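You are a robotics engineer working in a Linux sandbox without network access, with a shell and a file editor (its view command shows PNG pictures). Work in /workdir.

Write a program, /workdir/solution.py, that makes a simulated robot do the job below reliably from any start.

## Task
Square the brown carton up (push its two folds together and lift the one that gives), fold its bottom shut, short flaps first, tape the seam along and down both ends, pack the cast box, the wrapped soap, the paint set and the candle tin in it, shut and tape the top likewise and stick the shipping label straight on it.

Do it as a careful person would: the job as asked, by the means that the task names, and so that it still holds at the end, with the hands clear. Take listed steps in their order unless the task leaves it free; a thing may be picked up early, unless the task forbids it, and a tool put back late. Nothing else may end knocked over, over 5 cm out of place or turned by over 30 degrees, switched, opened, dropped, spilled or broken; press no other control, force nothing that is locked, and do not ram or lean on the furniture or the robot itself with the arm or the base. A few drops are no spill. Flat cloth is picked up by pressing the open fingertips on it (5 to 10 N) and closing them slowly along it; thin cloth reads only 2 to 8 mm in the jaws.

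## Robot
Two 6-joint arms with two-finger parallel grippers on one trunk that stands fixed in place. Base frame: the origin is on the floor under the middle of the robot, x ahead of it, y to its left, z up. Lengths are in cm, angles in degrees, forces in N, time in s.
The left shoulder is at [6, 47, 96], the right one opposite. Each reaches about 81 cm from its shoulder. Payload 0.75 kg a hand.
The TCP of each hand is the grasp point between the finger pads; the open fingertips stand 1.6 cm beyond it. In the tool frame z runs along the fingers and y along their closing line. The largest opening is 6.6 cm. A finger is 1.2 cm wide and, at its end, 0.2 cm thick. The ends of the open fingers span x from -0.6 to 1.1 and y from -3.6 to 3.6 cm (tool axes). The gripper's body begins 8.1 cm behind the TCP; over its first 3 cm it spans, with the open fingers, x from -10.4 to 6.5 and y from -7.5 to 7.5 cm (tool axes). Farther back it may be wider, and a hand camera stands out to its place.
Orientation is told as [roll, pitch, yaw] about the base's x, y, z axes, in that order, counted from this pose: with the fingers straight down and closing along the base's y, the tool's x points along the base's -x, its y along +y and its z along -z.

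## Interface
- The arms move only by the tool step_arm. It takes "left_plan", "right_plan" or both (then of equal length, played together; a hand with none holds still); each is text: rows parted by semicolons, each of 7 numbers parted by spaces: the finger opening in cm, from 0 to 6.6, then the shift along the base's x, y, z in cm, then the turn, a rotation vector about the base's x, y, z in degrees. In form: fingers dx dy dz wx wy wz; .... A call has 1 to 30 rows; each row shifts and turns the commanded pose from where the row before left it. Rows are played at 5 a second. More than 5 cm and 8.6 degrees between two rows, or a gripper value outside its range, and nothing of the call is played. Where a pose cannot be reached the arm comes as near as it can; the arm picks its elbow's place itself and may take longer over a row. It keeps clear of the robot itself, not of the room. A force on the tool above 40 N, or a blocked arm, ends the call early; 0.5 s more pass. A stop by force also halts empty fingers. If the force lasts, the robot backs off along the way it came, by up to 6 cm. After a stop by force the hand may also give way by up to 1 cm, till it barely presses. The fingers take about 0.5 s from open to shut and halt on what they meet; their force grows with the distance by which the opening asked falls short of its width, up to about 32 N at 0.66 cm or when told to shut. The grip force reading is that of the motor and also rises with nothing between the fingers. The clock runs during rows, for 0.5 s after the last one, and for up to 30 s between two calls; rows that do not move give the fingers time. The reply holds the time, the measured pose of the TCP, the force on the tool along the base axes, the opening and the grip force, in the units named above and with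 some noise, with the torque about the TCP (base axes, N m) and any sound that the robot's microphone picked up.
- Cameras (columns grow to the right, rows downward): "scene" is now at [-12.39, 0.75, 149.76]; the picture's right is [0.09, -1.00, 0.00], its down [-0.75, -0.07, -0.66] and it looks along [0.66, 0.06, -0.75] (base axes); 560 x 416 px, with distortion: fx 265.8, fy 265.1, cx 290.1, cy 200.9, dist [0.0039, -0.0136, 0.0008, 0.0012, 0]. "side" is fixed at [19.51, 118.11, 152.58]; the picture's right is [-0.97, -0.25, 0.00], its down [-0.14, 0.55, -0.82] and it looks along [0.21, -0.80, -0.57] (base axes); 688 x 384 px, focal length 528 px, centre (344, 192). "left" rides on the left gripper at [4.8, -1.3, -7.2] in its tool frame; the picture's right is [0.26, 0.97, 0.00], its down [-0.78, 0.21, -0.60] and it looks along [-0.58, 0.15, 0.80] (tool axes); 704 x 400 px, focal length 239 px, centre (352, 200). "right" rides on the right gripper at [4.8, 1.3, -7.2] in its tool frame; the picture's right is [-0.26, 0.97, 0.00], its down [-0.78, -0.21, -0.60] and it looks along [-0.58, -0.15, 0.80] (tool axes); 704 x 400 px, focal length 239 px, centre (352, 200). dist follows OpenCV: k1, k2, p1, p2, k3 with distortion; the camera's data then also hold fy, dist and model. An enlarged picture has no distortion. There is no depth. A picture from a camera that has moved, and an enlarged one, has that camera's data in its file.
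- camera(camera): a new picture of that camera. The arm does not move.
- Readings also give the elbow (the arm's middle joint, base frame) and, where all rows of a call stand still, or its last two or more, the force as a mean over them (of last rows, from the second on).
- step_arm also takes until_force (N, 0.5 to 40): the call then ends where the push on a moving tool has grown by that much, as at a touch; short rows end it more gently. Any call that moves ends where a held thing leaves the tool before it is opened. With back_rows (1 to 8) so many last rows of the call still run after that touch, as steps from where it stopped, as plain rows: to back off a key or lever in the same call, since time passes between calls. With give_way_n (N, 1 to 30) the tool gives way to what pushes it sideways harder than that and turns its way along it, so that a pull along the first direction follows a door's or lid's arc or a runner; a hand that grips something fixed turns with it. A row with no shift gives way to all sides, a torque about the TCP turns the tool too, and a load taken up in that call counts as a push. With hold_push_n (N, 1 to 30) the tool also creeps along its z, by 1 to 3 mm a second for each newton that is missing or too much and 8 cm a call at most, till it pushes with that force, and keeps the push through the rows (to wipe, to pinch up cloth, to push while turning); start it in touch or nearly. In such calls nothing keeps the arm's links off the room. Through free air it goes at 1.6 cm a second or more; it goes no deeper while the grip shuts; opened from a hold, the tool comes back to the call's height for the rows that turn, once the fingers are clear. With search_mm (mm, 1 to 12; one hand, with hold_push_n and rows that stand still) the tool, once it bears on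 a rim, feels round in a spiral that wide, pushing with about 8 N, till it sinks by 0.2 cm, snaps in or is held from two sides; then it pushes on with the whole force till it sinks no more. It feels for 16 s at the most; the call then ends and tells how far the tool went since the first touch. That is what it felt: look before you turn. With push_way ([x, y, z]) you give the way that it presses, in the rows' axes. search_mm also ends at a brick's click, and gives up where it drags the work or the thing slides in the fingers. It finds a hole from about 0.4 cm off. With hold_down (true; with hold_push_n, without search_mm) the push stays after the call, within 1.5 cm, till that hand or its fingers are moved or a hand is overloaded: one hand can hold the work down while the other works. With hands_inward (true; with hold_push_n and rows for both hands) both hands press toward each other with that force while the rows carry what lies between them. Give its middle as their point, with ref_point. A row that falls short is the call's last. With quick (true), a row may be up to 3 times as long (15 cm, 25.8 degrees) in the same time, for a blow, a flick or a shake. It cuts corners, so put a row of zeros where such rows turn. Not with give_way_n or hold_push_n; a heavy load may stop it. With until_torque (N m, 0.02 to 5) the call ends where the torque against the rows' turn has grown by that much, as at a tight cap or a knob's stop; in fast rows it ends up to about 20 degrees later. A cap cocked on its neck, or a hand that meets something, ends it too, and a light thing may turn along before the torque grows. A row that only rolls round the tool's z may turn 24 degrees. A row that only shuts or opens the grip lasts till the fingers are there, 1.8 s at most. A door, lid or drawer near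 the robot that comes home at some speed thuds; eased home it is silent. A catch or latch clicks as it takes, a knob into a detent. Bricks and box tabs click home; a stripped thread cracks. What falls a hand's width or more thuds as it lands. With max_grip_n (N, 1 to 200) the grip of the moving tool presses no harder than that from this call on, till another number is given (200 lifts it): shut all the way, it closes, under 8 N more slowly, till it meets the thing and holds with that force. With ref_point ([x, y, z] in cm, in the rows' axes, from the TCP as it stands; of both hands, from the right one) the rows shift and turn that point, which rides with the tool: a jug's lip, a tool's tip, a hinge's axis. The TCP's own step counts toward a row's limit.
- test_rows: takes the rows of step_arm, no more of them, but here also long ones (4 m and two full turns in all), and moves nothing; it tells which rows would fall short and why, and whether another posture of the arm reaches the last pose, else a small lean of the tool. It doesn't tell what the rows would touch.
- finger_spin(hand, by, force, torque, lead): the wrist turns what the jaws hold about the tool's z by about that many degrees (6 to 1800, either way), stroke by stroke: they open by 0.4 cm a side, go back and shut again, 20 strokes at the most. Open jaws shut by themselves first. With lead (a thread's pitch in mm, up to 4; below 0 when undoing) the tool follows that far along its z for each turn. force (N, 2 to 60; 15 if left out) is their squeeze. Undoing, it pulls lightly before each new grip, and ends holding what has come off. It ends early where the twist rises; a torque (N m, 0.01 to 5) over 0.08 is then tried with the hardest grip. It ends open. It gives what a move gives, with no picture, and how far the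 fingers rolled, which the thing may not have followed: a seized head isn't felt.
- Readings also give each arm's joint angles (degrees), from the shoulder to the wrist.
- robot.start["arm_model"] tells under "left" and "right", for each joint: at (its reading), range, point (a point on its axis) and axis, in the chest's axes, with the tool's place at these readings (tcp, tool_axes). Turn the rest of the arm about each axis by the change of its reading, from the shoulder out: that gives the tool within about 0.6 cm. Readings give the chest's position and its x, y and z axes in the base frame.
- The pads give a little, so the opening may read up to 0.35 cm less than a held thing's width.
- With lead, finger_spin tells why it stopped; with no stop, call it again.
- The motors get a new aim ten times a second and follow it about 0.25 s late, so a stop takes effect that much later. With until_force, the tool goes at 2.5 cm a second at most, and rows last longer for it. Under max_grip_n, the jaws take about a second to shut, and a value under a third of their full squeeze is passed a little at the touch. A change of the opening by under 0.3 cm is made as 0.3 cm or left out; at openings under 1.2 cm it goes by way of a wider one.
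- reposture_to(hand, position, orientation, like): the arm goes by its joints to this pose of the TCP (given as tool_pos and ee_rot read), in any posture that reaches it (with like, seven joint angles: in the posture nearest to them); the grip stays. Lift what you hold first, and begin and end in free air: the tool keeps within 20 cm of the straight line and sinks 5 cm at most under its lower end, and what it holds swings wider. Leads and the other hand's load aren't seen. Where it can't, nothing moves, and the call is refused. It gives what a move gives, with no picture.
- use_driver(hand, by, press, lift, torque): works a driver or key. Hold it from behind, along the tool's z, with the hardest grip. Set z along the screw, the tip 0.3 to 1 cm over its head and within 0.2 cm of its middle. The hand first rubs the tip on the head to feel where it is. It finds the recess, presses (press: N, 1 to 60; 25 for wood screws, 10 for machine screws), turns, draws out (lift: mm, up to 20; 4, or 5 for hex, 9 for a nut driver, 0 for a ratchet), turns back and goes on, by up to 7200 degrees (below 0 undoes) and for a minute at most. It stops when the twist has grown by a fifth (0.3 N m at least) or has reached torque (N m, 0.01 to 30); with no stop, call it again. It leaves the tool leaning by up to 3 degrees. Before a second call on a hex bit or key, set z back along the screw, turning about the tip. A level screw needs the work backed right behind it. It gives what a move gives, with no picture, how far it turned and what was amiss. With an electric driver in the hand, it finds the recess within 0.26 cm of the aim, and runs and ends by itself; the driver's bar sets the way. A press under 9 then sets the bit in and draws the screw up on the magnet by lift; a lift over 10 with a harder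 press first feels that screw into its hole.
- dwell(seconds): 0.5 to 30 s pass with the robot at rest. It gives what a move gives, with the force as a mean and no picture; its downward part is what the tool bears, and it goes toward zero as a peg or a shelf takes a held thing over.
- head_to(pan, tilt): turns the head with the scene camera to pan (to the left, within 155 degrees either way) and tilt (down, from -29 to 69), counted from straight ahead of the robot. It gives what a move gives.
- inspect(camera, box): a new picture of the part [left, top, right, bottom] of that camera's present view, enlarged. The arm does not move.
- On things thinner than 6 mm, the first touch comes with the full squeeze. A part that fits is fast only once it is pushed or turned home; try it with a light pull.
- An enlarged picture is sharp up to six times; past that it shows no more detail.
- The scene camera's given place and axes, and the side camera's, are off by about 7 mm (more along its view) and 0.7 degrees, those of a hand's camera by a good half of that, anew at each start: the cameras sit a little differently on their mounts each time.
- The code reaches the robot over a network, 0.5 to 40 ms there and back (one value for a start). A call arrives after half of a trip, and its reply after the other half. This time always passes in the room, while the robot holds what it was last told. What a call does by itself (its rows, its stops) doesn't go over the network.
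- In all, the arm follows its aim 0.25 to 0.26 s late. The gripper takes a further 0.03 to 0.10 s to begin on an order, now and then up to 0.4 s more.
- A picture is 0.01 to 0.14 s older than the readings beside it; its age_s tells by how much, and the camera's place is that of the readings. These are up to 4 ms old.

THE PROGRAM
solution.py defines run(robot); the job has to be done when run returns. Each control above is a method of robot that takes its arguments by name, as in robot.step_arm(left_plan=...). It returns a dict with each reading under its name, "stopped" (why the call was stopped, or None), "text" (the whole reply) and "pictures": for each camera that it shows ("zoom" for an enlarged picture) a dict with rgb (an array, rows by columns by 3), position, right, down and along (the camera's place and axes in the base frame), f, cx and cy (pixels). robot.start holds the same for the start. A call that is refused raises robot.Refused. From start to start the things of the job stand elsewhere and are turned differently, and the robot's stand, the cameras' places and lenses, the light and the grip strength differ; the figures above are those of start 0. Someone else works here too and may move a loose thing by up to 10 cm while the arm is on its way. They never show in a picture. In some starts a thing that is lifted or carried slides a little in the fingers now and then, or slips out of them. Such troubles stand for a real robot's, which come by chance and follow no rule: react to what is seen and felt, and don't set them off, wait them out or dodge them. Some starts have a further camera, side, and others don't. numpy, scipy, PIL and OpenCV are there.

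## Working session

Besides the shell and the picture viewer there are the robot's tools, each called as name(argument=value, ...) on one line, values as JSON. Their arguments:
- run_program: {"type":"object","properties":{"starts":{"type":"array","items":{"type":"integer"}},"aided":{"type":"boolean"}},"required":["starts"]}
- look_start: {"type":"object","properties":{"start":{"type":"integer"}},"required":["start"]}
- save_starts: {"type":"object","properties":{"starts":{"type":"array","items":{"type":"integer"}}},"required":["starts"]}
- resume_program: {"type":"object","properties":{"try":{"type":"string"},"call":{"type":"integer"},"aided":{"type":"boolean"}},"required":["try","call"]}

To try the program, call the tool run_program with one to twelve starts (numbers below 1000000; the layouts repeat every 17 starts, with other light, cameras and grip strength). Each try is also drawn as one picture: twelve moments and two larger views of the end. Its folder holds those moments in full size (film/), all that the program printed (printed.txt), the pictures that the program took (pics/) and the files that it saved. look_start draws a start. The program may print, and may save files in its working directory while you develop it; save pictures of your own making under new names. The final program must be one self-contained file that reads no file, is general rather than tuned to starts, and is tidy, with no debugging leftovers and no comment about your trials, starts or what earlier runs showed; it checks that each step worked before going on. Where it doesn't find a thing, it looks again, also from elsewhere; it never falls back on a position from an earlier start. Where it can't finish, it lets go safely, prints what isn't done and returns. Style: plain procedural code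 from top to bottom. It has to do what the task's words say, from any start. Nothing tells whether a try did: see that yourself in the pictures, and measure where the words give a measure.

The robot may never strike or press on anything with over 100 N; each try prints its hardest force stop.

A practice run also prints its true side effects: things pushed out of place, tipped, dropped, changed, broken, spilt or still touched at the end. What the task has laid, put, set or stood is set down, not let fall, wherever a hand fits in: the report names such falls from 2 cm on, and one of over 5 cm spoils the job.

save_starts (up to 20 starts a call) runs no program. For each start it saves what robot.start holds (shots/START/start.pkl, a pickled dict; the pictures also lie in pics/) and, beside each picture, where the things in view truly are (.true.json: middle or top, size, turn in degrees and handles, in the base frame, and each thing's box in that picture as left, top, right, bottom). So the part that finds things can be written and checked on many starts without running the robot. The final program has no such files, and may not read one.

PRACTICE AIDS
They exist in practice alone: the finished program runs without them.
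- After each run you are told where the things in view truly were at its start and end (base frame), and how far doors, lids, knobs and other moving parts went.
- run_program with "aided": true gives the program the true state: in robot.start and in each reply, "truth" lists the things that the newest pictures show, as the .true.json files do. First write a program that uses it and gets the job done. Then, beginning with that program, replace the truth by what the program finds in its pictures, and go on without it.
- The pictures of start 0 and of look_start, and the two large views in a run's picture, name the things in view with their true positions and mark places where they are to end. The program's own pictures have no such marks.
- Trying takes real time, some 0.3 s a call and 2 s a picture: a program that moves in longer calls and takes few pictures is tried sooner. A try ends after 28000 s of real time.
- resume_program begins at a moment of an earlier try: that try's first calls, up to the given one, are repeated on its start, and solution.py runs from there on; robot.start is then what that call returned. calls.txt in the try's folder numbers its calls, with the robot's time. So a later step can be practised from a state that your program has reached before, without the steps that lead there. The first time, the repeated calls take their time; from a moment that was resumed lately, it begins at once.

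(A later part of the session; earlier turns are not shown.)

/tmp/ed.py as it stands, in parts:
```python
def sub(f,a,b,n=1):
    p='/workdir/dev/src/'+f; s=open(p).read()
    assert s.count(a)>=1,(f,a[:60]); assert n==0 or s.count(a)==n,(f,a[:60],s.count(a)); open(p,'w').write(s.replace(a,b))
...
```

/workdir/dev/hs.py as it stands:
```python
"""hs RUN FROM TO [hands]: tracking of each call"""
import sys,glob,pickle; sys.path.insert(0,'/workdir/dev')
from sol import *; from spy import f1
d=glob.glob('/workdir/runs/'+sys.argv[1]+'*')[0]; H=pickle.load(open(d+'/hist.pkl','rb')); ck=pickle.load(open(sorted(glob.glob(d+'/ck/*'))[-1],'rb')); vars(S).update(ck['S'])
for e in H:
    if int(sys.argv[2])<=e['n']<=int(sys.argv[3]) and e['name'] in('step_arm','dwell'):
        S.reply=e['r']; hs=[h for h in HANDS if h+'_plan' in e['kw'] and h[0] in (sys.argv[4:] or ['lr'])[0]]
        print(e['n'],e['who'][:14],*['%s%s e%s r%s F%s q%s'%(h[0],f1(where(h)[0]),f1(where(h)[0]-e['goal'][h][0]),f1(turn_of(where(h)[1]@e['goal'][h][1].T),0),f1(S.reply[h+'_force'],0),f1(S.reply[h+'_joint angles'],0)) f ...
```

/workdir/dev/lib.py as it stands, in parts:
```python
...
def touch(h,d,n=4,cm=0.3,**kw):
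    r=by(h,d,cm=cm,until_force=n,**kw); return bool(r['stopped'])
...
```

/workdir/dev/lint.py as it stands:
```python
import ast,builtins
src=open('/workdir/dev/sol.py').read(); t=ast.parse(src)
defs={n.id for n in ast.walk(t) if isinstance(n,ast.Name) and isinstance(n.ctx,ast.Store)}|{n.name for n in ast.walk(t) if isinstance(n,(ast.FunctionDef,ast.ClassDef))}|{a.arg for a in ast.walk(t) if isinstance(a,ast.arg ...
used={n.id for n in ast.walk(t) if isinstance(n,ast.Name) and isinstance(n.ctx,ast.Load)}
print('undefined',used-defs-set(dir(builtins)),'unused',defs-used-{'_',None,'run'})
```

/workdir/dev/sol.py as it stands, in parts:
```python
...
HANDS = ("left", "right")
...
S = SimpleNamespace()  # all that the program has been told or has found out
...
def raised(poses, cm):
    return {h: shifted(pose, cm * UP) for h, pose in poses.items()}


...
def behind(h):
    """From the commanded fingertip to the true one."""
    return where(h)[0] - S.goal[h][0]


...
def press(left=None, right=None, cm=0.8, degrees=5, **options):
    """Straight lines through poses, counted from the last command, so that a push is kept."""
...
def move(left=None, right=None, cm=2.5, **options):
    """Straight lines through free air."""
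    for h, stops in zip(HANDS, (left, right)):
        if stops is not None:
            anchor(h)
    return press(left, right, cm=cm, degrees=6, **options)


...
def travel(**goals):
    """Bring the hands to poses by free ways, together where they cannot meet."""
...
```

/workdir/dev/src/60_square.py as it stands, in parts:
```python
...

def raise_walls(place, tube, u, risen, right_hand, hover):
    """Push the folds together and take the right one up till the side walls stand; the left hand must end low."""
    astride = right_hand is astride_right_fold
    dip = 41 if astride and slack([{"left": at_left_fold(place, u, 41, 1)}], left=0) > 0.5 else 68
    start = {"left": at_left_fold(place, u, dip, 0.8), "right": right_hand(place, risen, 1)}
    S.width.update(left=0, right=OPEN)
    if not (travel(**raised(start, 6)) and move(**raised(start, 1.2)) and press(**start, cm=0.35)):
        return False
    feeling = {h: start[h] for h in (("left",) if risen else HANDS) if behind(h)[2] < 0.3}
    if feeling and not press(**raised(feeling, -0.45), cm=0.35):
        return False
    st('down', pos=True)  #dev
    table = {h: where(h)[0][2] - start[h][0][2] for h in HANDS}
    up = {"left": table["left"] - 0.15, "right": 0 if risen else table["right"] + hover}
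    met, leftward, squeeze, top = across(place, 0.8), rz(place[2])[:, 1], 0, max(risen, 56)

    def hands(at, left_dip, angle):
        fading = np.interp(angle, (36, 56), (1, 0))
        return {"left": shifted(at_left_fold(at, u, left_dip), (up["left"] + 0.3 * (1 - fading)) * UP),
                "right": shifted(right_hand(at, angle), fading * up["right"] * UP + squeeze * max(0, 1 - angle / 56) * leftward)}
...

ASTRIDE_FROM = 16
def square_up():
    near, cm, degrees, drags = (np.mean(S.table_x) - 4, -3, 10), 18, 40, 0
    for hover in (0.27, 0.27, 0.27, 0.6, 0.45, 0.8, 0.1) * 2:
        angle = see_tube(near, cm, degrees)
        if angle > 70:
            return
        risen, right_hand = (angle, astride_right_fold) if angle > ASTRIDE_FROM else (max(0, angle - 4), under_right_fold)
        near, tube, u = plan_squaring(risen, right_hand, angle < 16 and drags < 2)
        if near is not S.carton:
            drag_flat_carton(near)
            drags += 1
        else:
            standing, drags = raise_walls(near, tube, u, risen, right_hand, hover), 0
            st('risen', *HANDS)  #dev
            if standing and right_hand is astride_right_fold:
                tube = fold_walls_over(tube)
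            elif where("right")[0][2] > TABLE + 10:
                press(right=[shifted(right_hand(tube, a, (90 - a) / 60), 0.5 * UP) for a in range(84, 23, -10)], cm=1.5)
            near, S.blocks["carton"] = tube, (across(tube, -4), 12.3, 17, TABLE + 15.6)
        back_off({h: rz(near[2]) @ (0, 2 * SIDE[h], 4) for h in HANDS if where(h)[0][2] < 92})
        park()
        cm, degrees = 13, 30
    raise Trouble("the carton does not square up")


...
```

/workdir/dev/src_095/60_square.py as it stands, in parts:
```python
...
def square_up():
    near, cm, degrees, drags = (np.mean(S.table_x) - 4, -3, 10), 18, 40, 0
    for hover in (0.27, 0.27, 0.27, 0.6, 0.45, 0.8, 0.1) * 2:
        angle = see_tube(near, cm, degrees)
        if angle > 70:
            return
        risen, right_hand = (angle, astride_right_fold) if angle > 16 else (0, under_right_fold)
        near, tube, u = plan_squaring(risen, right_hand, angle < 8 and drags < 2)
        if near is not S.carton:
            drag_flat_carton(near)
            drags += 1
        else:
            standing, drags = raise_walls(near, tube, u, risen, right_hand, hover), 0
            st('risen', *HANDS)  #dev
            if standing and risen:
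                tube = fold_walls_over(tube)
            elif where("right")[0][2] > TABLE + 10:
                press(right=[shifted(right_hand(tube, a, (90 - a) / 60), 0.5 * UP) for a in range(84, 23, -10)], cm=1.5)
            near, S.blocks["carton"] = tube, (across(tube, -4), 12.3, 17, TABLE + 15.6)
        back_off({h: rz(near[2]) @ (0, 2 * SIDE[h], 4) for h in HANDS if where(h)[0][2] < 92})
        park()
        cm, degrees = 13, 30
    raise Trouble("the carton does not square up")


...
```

```bash
cd /workdir && ./lgs 096_start410 2 2 | cut -c1-200 | sed -n 5,36p; python3 dev/hs.py 096_start410 40 44 r | cut -c1-250;  python3 dev/hs.py 096_start410 69 74 r | cut -c1-250; python3 dev/hs.py 096_start269 32 36 r | cut -c1-250; python3 dev/hs.py 096_start274 40 44 r | cut -c1-250; ./lgs 096_start409 2 2 | cut -c1-200 | sed -n 14,24p
```

```text
 35 dragged r e(-0.0,1.4,0.9) F(2,10,9) | (37.4,0.7,74.6) -102 2
 39 tube 2 err [0.46 0.14 0.3 ] 0.95 | (37.3,0.0,74.2) -102 0
 39 chose (array([ 37.76, 0.14, -11.7 ]), array([ 37.15, -2.8 , -11.7 ]), -2) room 0.9
 43 ! raise_walls<square_up row 2 (right hand): F passed its limit at 41 N (the readings 
 43 risen l e(0.0,0.0,0.0) F(-3,2,3) w0.0 r e(0.0,0.0,0.0) F(-2,-1,5) | (37.3,0.0,74.2) -102 0
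 46 tube 2 err [0.47 0.2 0.34] 0.97 | (37.3,0.0,74.2) -102 0
 46 chose (array([ 37.77, 0.2 , -11.66]), array([ 37.17, -2.74, -11.66]), -2) room 0.9
 50 ! raise_walls<square_up row 2 (right hand): F passed its limit at 48 N (the readings 
 50 risen l e(0.0,0.0,0.0) F(-2,4,6) w0.0 r e(0.0,0.0,0.0) F(-2,-3,7) | (37.3,0.0,74.2) -102 0
 53 tube 2 err [0.43 0.18 0.5 ] 0.97 | (37.3,0.0,74.2) -102 0
 53 chose (array([ 37.73, 0.18, -11.5 ]), array([ 37.13, -2.76, -11.5 ]), -2) room 0.9
 57 ! raise_walls<square_up row 2 (right hand): F passed its limit at 50 N (the readings 
 57 risen l e(0.0,0.0,0.0) F(-2,2,6) w0.0 r e(0.0,0.0,0.0) F(-1,-2,5) | (37.3,0.0,74.2) -102 0
 60 tube 2 err [0.47 0.18 0.39] 0.97 | (37.3,0.0,74.2) -102 0
 60 chose (array([ 37.77, 0.18, -11.61]), array([ 37.16, -2.75, -11.61]), -2) room 0.9
 64 ! raise_walls<square_up row 2 (right hand): F passed its limit at 49 N (the readings 
 64 risen l e(0.0,0.0,0.0) F(-3,4,8) w0.0 r e(0.0,0.0,0.0) F(-1,-1,5) | (37.3,0.0,74.2) -102 0
 67 tube 2 err [0.42 0.13 0.66] 0.97 | (37.3,0.0,74.2) -102 0
 67 chose (array([ 37.72, 0.13, -11.34]), array([ 37.13, -2.82, -11.34]), -2) room 0.9
 71 down l(38.3,12.6,74.3) e(0.1,0.1,0.5) F(-8,9,13) w0.0 r(32.7,-26.6,74.5) e(0.3,0.1,0.7) F(-13,-18,33) | (37.3,0.0,74.2) -102 0
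 72 ! raise_walls<square_up row 2 (right hand): F passed its limit at 41 N (the readings 
 73 in l(38.4,12.6,74.3) e(0.2,0.1,0.2) F(-5,8,4) w0.0 r(32.6,-24.9,74.7) e(-0.2,-0.6,-0.6) F(-3,-9,-3) | (37.4,0.9,74.2) -102 0
 74 arc l e(0.5,0.4,0.2) F(-4,11,8) w0.0 r e(0.4,-0.7,-0.2) F(-4,-15,3) lw=38 rw=38 | (37.6,1.0,74.2) -102 0
 75 arc l e(0.6,0.5,-0.1) F(1,7,-1) w0.0 r e(0.9,-0.4,1.1) F(-9,-20,22) lw=58 rw=58 | (37.7,1.1,74.3) -102 0
 76 risen? 1.00 lw=58 rw=58 | (37.7,1.1,74.3) -102 0
 76 forced abort; astride from 16
 77 risen l e(0.0,0.0,-0.5) F(5,-3,-5) w0.0 r e(-0.0,-0.0,-0.1) F(1,1,2) lw=10 rw=10 | (37.0,0.8,74.5) -103 2
 80 tube 10 err [0.49 0.12 1.66] 0.97 | (37.0,0.8,74.2) -103 0
 80 chose (array([ 37.49, 0.92, -11.34]), array([ 36.31, -4.96, -11.34]), -2) room 1.2
 84 down l(38.0,13.2,74.3) e(0.1,-0.1,0.5) F(-7,8,13) w0.0 r(32.2,-25.3,75.7) e(0.1,0.3,-0.0) F(-4,-2,4) lw=10 rw=10 | (37.0,0.8,74.2) -103 0
 86 in l(38.4,13.5,74.3) e(0.4,0.2,0.1) F(0,5,7) w0.0 r(32.8,-23.8,75.4) e(0.1,-0.5,-0.4) F(-6,-13,4) lw=9 rw=9 | (37.2,1.8,74.2) -102 0
 87 arc l e(0.7,0.5,0.1) F(0,7,4) w0.0 r e(0.5,-0.3,-0.1) F(-4,-11,5) lw=42 rw=42 | (37.5,2.0,74.2) -102 0
40 travel<raise_w r(31.7,-26.8,80.1) e(-0.5,-0.2,-0.2) r(-0,1,0) F(2,1,2) q(21,9,0,141,66,29,-110)  | (37.3,0.0,74.2) -102 0
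41 raise_walls<sq r(31.9,-26.7,75.6) e(-0.3,-0.1,0.1) r(-0,0,1) F(-4,-2,3) q(21,19,0,141,86,26,-133)  | (37.3,0.0,74.2) -102 0
42 raise_walls<sq r(32.3,-26.6,74.5) e(0.1,0.0,0.2) r(0,-0,0) F(-7,-7,13) q(21,22,0,140,92,26,-139)  | (37.3,0.0,74.2) -102 0
43 raise_walls<sq r(32.3,-26.5,74.5) e(0.1,0.1,0.7) r(1,-1,1) F(-2,-1,5) q(21,22,0,140,92,26,-140)  | (37.3,0.0,74.2) -102 0
44 back_off<squar r(32.0,-28.4,78.3) e(0.0,0.0,-0.2) r(-0,-0,-0) F(5,2,-4) q(17,12,0,143,75,28,-125)  | (37.3,0.0,74.2) -102 0
69 raise_walls<sq r(32.0,-26.6,75.4) e(-0.4,-0.0,-0.1) r(0,0,1) F(-4,-2,2) q(21,20,0,140,85,26,-133)  | (37.3,0.0,74.2) -102 0
70 raise_walls<sq r(32.6,-26.6,74.5) e(0.2,0.1,0.2) r(0,-0,-0) F(-12,-10,18) q(21,22,0,140,91,26,-138)  | (37.3,0.0,74.2) -102 0
71 raise_walls<sq r(32.7,-26.6,74.5) e(0.3,0.1,0.7) r(1,-1,1) F(-13,-18,33) q(21,22,0,140,92,26,-141)  | (37.3,0.0,74.2) -102 0
72 raise_walls<sq r(32.7,-26.6,74.6) e(0.1,-0.9,-0.8) r(0,-1,1) F(-0,0,1) q(20,22,0,140,92,26,-140)  | (37.3,0.0,74.2) -102 0
73 raise_walls<sq r(32.6,-24.9,74.7) e(-0.2,-0.6,-0.6) r(-1,0,-0) F(-3,-9,-3) q(24,22,0,138,87,24,-131)  | (37.4,0.9,74.2) -102 0
74 raise_walls<sq r(33.9,-21.7,83.5) e(0.4,-0.7,-0.2) r(-1,-0,-0) F(-4,-15,3) q(28,8,0,132,57,30,-93) lw=38 rw=38 | (37.6,1.0,74.2) -102 0
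32 travel<raise_w r(31.6,-26.4,80.1) e(-0.6,-0.5,-0.2) r(0,1,0) F(1,-1,2) q(22,12,0,136,53,36,-118)  | (31.1,1.4,74.2) -89 0
33 raise_walls<sq r(32.5,-25.8,75.5) e(0.4,0.1,-0.0) r(0,-0,0) F(-4,-2,2) q(22,22,0,135,67,31,-134)  | (31.1,1.4,74.2) -89 0
34 raise_walls<sq r(32.4,-25.6,74.3) e(0.3,0.4,0.0) r(0,-1,0) F(-1,-1,3) q(23,24,0,135,71,30,-138)  | (31.1,1.4,74.2) -89 0
35 raise_walls<sq r(32.4,-25.5,74.3) e(0.3,0.4,0.4) r(1,-1,0) F(-2,-3,7) q(23,24,0,135,72,30,-139)  | (31.1,1.4,74.2) -89 0
36 back_off<squar r(32.3,-27.6,78.0) e(-0.2,-0.1,-0.3) r(-0,0,0) F(4,2,-4) q(19,16,0,136,59,34,-128)  | (31.1,1.4,74.2) -89 0
40 travel<raise_w r(30.4,-20.8,80.1) e(-0.5,-0.4,-0.2) r(-0,1,0) F(1,1,3) q(34,11,0,137,68,24,-100)  | (35.7,6.2,74.2) -103 0
41 raise_walls<sq r(30.8,-20.2,75.5) e(-0.1,0.2,-0.0) r(0,-0,0) F(-2,-3,2) q(34,21,0,136,92,21,-127)  | (35.7,6.2,74.2) -103 0
42 raise_walls<sq r(31.0,-20.1,74.6) e(0.2,0.2,0.3) r(0,-1,0) F(-10,-10,19) q(34,23,0,136,99,21,-133)  | (35.7,6.2,74.2) -103 0
43 raise_walls<sq  | (35.7,6.2,74.2) -103 0
44 raise_walls<sq r(31.0,-19.3,74.8) e(-0.0,0.1,-0.1) r(0,-0,0) F(-4,-3,3) q(35,23,0,135,96,21,-129)  | (35.7,6.5,74.2) -102 0
 49 risen l e(-0.1,0.0,-0.7) F(4,-6,-4) w0.0 r e(0.1,0.1,0.1) F(-11,-2,2) lw=10 | (40.5,-5.9,74.2) -60 0
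 52 tube 10 err [0.51 0.61 0.46] 1.00 | (40.5,-5.9,74.2) -60 0
 52 chose (array([41.01, -5.29, 30.46]), array([ 44.05, -10.46, 5.46]), -2) room 1.2
 56 down l(32.9,3.9,74.3) e(-0.2,-0.3,0.5) F(-7,12,14) w0.0 r(54.3,-28.7,75.6) e(-0.4,-0.1,-0.2) F(1,-0,2) lw=10 | (40.5,-5.9,74.2) -60 0
 58 in l(32.9,3.9,74.3) e(-0.2,-0.3,0.2) F(-2,6,7) w0.0 r(53.3,-27.5,75.0) e(-0.2,-1.0,-0.8) F(14,-1,-3) lw=10 | (40.3,-5.6,74.2) -60 0
 59 arc l e(-0.2,-0.3,0.2) F(-0,1,1) w0.0 r e(0.0,-1.0,-0.8) F(12,-1,-3) lw=42 | (40.3,-5.7,74.2) -59 0
 60 arc l e(-0.2,-0.3,-0.1) F(4,-5,1) w0.0 r e(0.2,-0.8,-0.8) F(9,1,-0) lw=57 | (40.4,-5.7,74.2) -59 0
 61 risen? 1.00 lw=57 | (40.4,-5.7,74.2) -59 0
 62 risen l e(-0.1,-0.0,-0.1) F(-1,1,8) w0.0 r e(-0.0,-0.5,0.0) F(-5,-3,1) lw=39 | (44.4,-9.9,79.8) -81 28
 66 tube 22 err [0.35 0.74 0.46] 1.00 | (44.4,-11.0,74.2) -83 0
 66 chose (array([ 44.75, -10.26, 7.46]), array([ 45.14, -13.24, 7.46]), 1) room 1.2
```

```bash
cd /workdir/dev && cat > e1.py <<'EOF'
from ed import *
sub('60_square.py', '''    if not (travel(**raised(start, 6)) and move(**raised(start, 1.2)) and press(**start, cm=0.35)):
        return False
    feeling = {h: start[h] for h in (("left",) if risen else HANDS) if behind(h)[2] < 0.3}
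    if feeling and not press(**raised(feeling, -0.45), cm=0.35):
        return False
''', '''    if not (travel(**raised(start, 6)) and move(**raised(start, 1.2)) and touch_table(start, ("left",) if risen else HANDS)):
        return False
''')
sub('60_square.py', '''def raise_walls(''', '''def touch_table(poses, hands):
    """Come down to poses, and on with some hands till they touch."""
    for depth in (0, 0.22, 0.45):
        if poses and not press(**raised(poses, -depth), cm=0.35):
            return False
        poses = {h: poses[h] for h in poses if h in hands and behind(h)[2] < 0.3 and S.reply[h + "_force"][2] < 10}
    return True


def raise_walls(''')
sub('60_square.py', 'ASTRIDE_FROM = 16\n', '')
sub('60_square.py', 'angle > ASTRIDE_FROM', 'angle > 16')
EOF
python3 e1.py && cd .. && cat dev/src/80_tape.py
```

```text
# ---------------------------------------------------------------- taping
# Lifted by its handle, the gun swings between the fingers till the handle's end rests on the hand.
# Its slip, a turn and a shift in its own frame, tells how far it is from that rest.
ROLLER, GRIP = np.array([14.15, -5.05, 0.1]), np.array([-5.3, -1.72, -1.4])
GUN_IN_HAND = rx(180) @ ry(48)
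GUN_UPRIGHT = np.array([[0, -1, 0], [0, 0, 1], [-1, 0, 0]])
GUN = np.vstack([drum(5.45, -2.6, 2.6, 3.8, 0.75)[::3], cuboid(3, 5.5, -2.8, 2.8, 14, -3.6), cuboid(2, 2.2, -1.7, 1.7, -14.4, -1.72)])
HELD_GUN = (GUN - GRIP) @ GUN_IN_HAND.T - TCP_TO_TIP
# The stroke: the roller's u and its height over the seam, then the gun's forward lean.
BEFORE_FAR_END = [(-15.5, 3, 14), (-14.3, -4.8, 2)]
UP_FAR_END = [(-9.1, -4.8, 2), (-9.1, -2.2, 4), (-9.3, 0.5, 7)]
OVER_FAR_EDGE = [(-11, 3.2, 8)]
ONTO_SEAM = [(-9.6, 2.4, 8), (-9.3, -0.8, 8)]
ALONG_SEAM = [(-10, -4), (-2, 3.5), (5, 10.9)]
ROUND_NEAR_EDGE = [(12.6, 1.7, 40), (13.9, 1.5, 75)]
DOWN_NEAR_END = [(13.8, -1.1, 75), (10.6, -1.1, 75), (10.6, -3.6, 68)]
TEAR_OFF = [(14, -3, 70), (15, 0.6, 50), (16, 8, 35)]


def gun_frames(slips):
    tip, R = where("right")
    axes = R @ GUN_IN_HAND @ turn(slips[..., :3])
    return np.concatenate([axes, (tip - R @ TCP_TO_TIP)[:, None] + axes @ (slips[..., 3:] - GRIP)[..., None]], axis=-1)


def see_gun(swing=4):
    """Measure the gun's slip, which may have changed by about so many degrees of swing; tells whether it was seen."""
    if opening("right") < 1.2:
        raise Snag
    slip, spread, usual = S.slip, np.array([3, swing, 3, 0.4, 0.15, 0.3]), np.array([8, 40, 8, 1, 0.4, 0.6])
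    frame = gun_frames(slip)
    picture = named(placed(np.array([1, -1, 0]), frame), 17)
    picture["colours"][cv2.erode(np.uint8(picture["colours"] == list(COLOURS).index("dark")), np.ones((7, 7))) > 0] = 255
    shape = GUN_PARTS[int(frame[:, 2] @ (picture["eye"] - frame[:, 3]) < 12):]
    draws = np.random.default_rng(0).normal(size=(9, 1500, 6))
    for i, draw in enumerate(draws):
        slips = slip + spread * draw
        frame, tried = gun_frames(slip), gun_frames(slips)
        fit = colour_fit(picture, inner_points(picture, shape, frame), tried, IGNORED) - 0.03 * ((slips / usual) ** 2).sum(axis=1)
        if i:
            fit += 2 * edge_fit(picture, *edge_points(picture, shape + [("dark", drum(1.2, -2.6, 2.6, *ROLLER[:2]))], frame), tried)
        best = slips[np.argsort(fit)[-30:]]
        slip, spread = best.mean(axis=0), 0.3 * spread + 0.8 * best.std(axis=0)
    fit = fit_at(picture, shape, gun_frames(slip))
    if fit > 0.45:
        S.slip = slip
    gun_report('saw %.2f' % fit)  #dev
    return fit > 0.45


def with_gun(place, stops, aside=0):
    """The hand's poses that hold the roller flat and at these stops, as far as the wrist can make up for the slip."""
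    for share in (1, 0.5, 0):
        poses = []
        for u, height, forward_lean in stops:
            R = rz(place[2]) @ ry(forward_lean) @ GUN_UPRIGHT @ turn((0, 2, 0) - share * S.slip[:3]) @ GUN_IN_HAND.T
            roller = R @ GUN_IN_HAND @ turn(S.slip[:3]) @ (ROLLER - GRIP + S.slip[3:])
            poses.append((spot(place, u, aside - 0.3, S.flaps["hinge"] + 0.55 + height) - roller + R @ TCP_TO_TIP, R))
        if not S.slip.any() or min(reach("right", pose) for pose in poses) > 3:
            break
    return poses


def pinning(place):
    return spot(place, -3, -5.3, S.flaps["hinge"] + 1.2), lean(place[2] + 90, 45)


def taping_room(place, least):
    """The room for the stroke; it counts for less where the gun comes to rest on the robot's deck at the near end."""
    far, near = with_gun(place, BEFORE_FAR_END), with_gun(place, [(3.5, 0, 10), (11, 0, 10)] + DOWN_NEAR_END[1:])
    return least_of(least, lambda: max(clearance(near[-1][0] + HELD_GUN @ near[-1][1].T, [ROOM["deck"]]) - 0.5, 0.9),
                    lambda: slack([{"left": pinning(place)}] + [{"right": pose} for pose in far], least),
                    lambda: slack([{"right": pose} for pose in near], least - 1) + 1,
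                    lambda: floor_room(hand_points(far[1], 2, [HELD_GUN]), [(0, 0, 0)]))


def on_gun_handle(place):
    poses = [(spot(place, GRIP[0] + 0.3, GRIP[1], TABLE + 0.45), lean(place[2] + 180 + twist, 90)) for twist in (0, 3, 6, 9)]
    return next((pose for pose in poses if reach("right", pose) > 5), poses[-1])


def turn_gun_over(place):
    """Let the overturned gun hang from the end of its handle and lay it down the other way, where it belongs."""
    def over_rest(u, height, dip):
        return spot(S.gun_rest, u - 12.8, GRIP[1], TABLE + height), lean(S.gun_rest[2] + 183, dip)

    holds = [(spot(place, -12.8, -GRIP[1], TABLE + 0.8), lean(place[2] + twist, 90)) for twist in (0, 8, -8)]
    hold = next((pose for pose in holds if reach("right", pose) > 3), holds[0])
    S.width["right"] = OPEN
    if travel(right=shifted(hold, 9 * UP)) and arrive(right=shifted(hold, 5 * UP)) and move(right=hold, cm=1):
        jaws(force=15, right=0)
        st('end', 'right'); log(D.truth['red tape gun'])  #dev
        if opening("right") > 1.6 and press(right=[shifted(hold, rz(place[2]) @ way) for way in ((2, 0, 12), (9, 0, 25), (13, 0, 31))], cm=1.5):
            st('hangs', 'right'); zoom(where('right')[0] - 10 * UP, 25); log(D.truth['red tape gun'])  #dev
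            jaws(right=0)
            play({"right": joint_path("right", [S.goal["right"], over_rest(15, 33, 100), over_rest(24, 31, 125)])})
            st('over', 'right'); zoom(where('right')[0] - 10 * UP, 25); log(D.truth['red tape gun'])  #dev
            press(right=[over_rest(*stop) for stop in ((12, 22, 110), (4.5, 14, 100), (0, 2, 90))], cm=1.2)
            st('laid', 'right'); zoom(where('right')[0], 25); log(D.truth['red tape gun'])  #dev
    jaws(right=OPEN)
    back_off({"right": 8 * UP})


def find_gun():
    """Look for the gun wherever it may have fallen, and have it lie on its plate."""
    for _ in range(4):
        park("right")
        near = np.mean(S.table_x) + 2, -38, 0
        picture = view_things(spot(near, 0, 0, TABLE + 2), 28)
        (place, fit), (other, other_fit) = (locate(picture, shape, near, 28, 180) for shape in (SHAPES["tape gun"], OVERTURNED_GUN))
        log('  gun', place, true_error('tape gun', place), '%.2f' % fit, other, '%.2f' % other_fit)  #dev
        if fit > max(other_fit, 0.55):
            note("tape gun", place)
            return
        if other_fit > 0.55:
            turn_gun_over(other)
        else:
            park()
    raise Trouble("I do not find the tape gun lying right")


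def lay_gun_down():
    S.slip = np.zeros(6)
    put_back("right")
    note("tape gun", S.gun_rest)
    find_gun()


def take_gun(astray=False):
    """Lift the gun in a light grip, which lets it swing to its rest, and then hold it hard."""
    for i, force in enumerate((15, 12, 12, 10)):
        S.width["right"] = OPEN
        come_to("tape gun", lambda place: {"right": shifted(on_gun_handle(place), 9 * UP)})
        place = S.places["tape gun"]
        if not (astray or i) and np.hypot(*(place - S.gun_rest)[:2]) > 4:
            S.gun_rest = place
        if move(right=shifted(on_gun_handle(place), 5 * UP)) and move(right=on_gun_handle(place), cm=1):
            jaws(force=force, right=0)
            st('gun', 'right')  #dev
            if 1.6 < opening("right") < 2.8 and lift(22, "right") and jaws(right=0) and opening("right") > 1.6:
                S.load["right"], S.taken_from["right"] = [HELD_GUN], (shifted(on_gun_handle(S.gun_rest), 0.5 * UP), 22, 1)
                forget("tape gun")
                if (see_gun(18) and S.slip[1] > -14) or astray:
                    return
                lay_gun_down()
                continue
        jaws(right=OPEN)
        back_off({"right": 8 * UP})
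        find_gun()
    raise Trouble("I cannot take the tape gun")


def stroke(stops, aside=0, cm=0.6):
    """Draw the gun through some stops; tells what was heard: a rip as tape comes off the roll, a snap as it tears."""
    S.heard = ""
    drawn = press(right=with_gun(S.carton, stops, aside), cm=cm, degrees=3)
    gun_report(str(stops[-1]))  #dev
    if not drawn or opening("right") < 1.2 or np.linalg.norm(behind("right")) > 3.2:
        raise Snag
    return S.heard


def along_seam(us):
    """Draw the roller, which has come down on the seam, along it with a firm push."""
    height = placed(ROLLER, gun_frames(S.slip))[2] - S.flaps["hinge"] - 0.55
    return stroke([(u, np.clip(height - 1.9, -1.6, 0.2), 9) for u in us], cm=0.8)


def start_strip():
    """Tape up the far end and onto the seam, harder each time till it takes there in one piece; tells whether it did."""
    for harder, aside in ((0, 0), (0.5, 0), (0.7, -0.9), (0.7, 0.9), (1.1, 0)):
        if harder:
            lift(8, "right")
        travel(right=with_gun(S.carton, BEFORE_FAR_END)[0])
        see_gun()
        arrive(right=with_gun(S.carton, BEFORE_FAR_END, aside)[1])
        gun_report('pre')  #dev
        up = [(u + harder, height, forward_lean + 3 * harder) for u, height, forward_lean in UP_FAR_END]
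        took = "rip" in stroke(up[:2], aside, cm=0.45)
        stroke(up[2:], aside, cm=0.45)
        stroke(OVER_FAR_EDGE)
        see_gun()
        arrive(right=with_gun(S.carton, ONTO_SEAM)[0])
        if "snap" not in S.heard + stroke(ONTO_SEAM[1:]) + along_seam(ALONG_SEAM[0]) and took:
            return True
    return False


def end_strip():
    """Tape round the near edge and down that end, to one side if need be, and tear the tape off; tells whether it took."""
    stroke(ROUND_NEAR_EDGE)
    for aside in (-0.4, -1.2, 0.5):
        see_gun()
        arrive(right=with_gun(S.carton, DOWN_NEAR_END, aside)[0])
        gun_report('near')  #dev
        took = "rip" in stroke(DOWN_NEAR_END[1:], aside, cm=0.4)
        if took:
            break
        stroke([TEAR_OFF[0], ROUND_NEAR_EDGE[-1]], cm=0.9)
    stroke(TEAR_OFF, cm=0.9)
    return took


def pin_carton():
    S.width["left"] = OPEN
    move(left=[shifted(pinning(S.carton), 4 * UP), shifted(pinning(S.carton), 0.8 * UP)], cm=1.8)
    press(left=shifted(pinning(S.carton), -1.8 * UP), cm=0.7)
    st('pinned', 'left')  #dev


def tape_seam():
    """With the left hand on the shut flaps, tape from the far end to the near one; tells whether each end took it."""
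    take_gun()
    ends, astride = np.zeros(2, bool), opening("left") < 5
    try:
        ends[0] = start_strip()
        if astride:
            lift(4, "left")
            S.width["left"] = OPEN
            move(left=(spot(S.carton, 4, -14, S.flaps["hinge"] + 7), lean(S.carton[2] + 110, 42)))
        follow_carton()
        for us in ALONG_SEAM[1:]:
            see_gun()
            along_seam(us)
        if astride:
            pin_carton()
        ends[1] = end_strip()
    except Snag:
        log('SNAG')  #dev
        back_off({"right": 10 * UP})
    lift(6, "left")
    S.busy = set()
    park("left")
    lay_gun_down()
    if np.hypot(*(S.places["tape gun"] - S.gun_rest)[:2]) > 3.5 or abs(wrap(S.places["tape gun"][2] - S.gun_rest[2])) > 22:
        take_gun(astray=True)
        lay_gun_down()
    return ends


def tape_seen(hinge):
    """Which spots along the seam are more orange than the card beside them, and which down the near end differ from it."""
    top = hinge + 0.55
    picture = zoom(spot(S.carton, 2, 0, top - 2), 14)
    image = np.log(cv2.GaussianBlur(picture["rgb"].astype(np.float32), (0, 0), 1.5) + 4)

    def contrast(u, z):
        lines = [pixels_at(picture, grid((u,), np.linspace(*vs, 12), (z,)), S.carton[None]) for vs in ((-1.7, 1.7), (-4.6, -3.2), (3.2, 4.6))]
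        middle, left, right = (np.median(cv2.remap(image, *line, cv2.INTER_LINEAR)[0], axis=0) for line in lines)
        return middle - (left + right) / 2

    log('  tape', np.array([contrast(u, top) @ (1, 0, -1) for u in np.linspace(-10, 10, 11)]), np.array([np.abs(contrast(11.3, top - d)).max() for d in (1.5, 2.5, 3.5, 4.5, 5.5)]))  #dev
    return ([contrast(u, top) @ (1, 0, -1) > 0.28 for u in np.linspace(-10, 10, 15)]
            + [np.abs(contrast(11.3, top - down)).max() > 0.055 for down in (1.5, 2.5)])


def shut_and_tape(room_of):
    """Fold the upper flaps shut and tape them, again where the tape has gaps."""
    ends = np.zeros(2, bool)
    for _ in range(4):
        if S.flaps["left"] == S.flaps["right"] == 90:
            S.width["left"] = OPEN
            come_to_carton(lambda place: {"left": shifted(pinning(place), 7 * UP)})
            pin_carton()
            S.busy = {"left"}
        else:
            fold_shut(room_of)
        ends |= tape_seam()
        see_carton({"left": 50}, {"right": 50}, {"left": 50, "right": 50})
        taped = all(tape_seen(S.flaps["hinge"]))
        if S.flaps["left"] == S.flaps["right"] == 90 and ends.all() and taped:
            return
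    if min(S.flaps["left"], S.flaps["right"]) < 90:
        raise Trouble("the tape does not hold the flaps")
    S.doubts.append("the tape may have gaps")
```

```bash
cd /workdir && ./build final && python3 dev/lint.py && cp -r dev/src dev/src_097 && cp solution.py dev/final_097.py
```

```text
final 2045 lines
undefined set() unused set()
```

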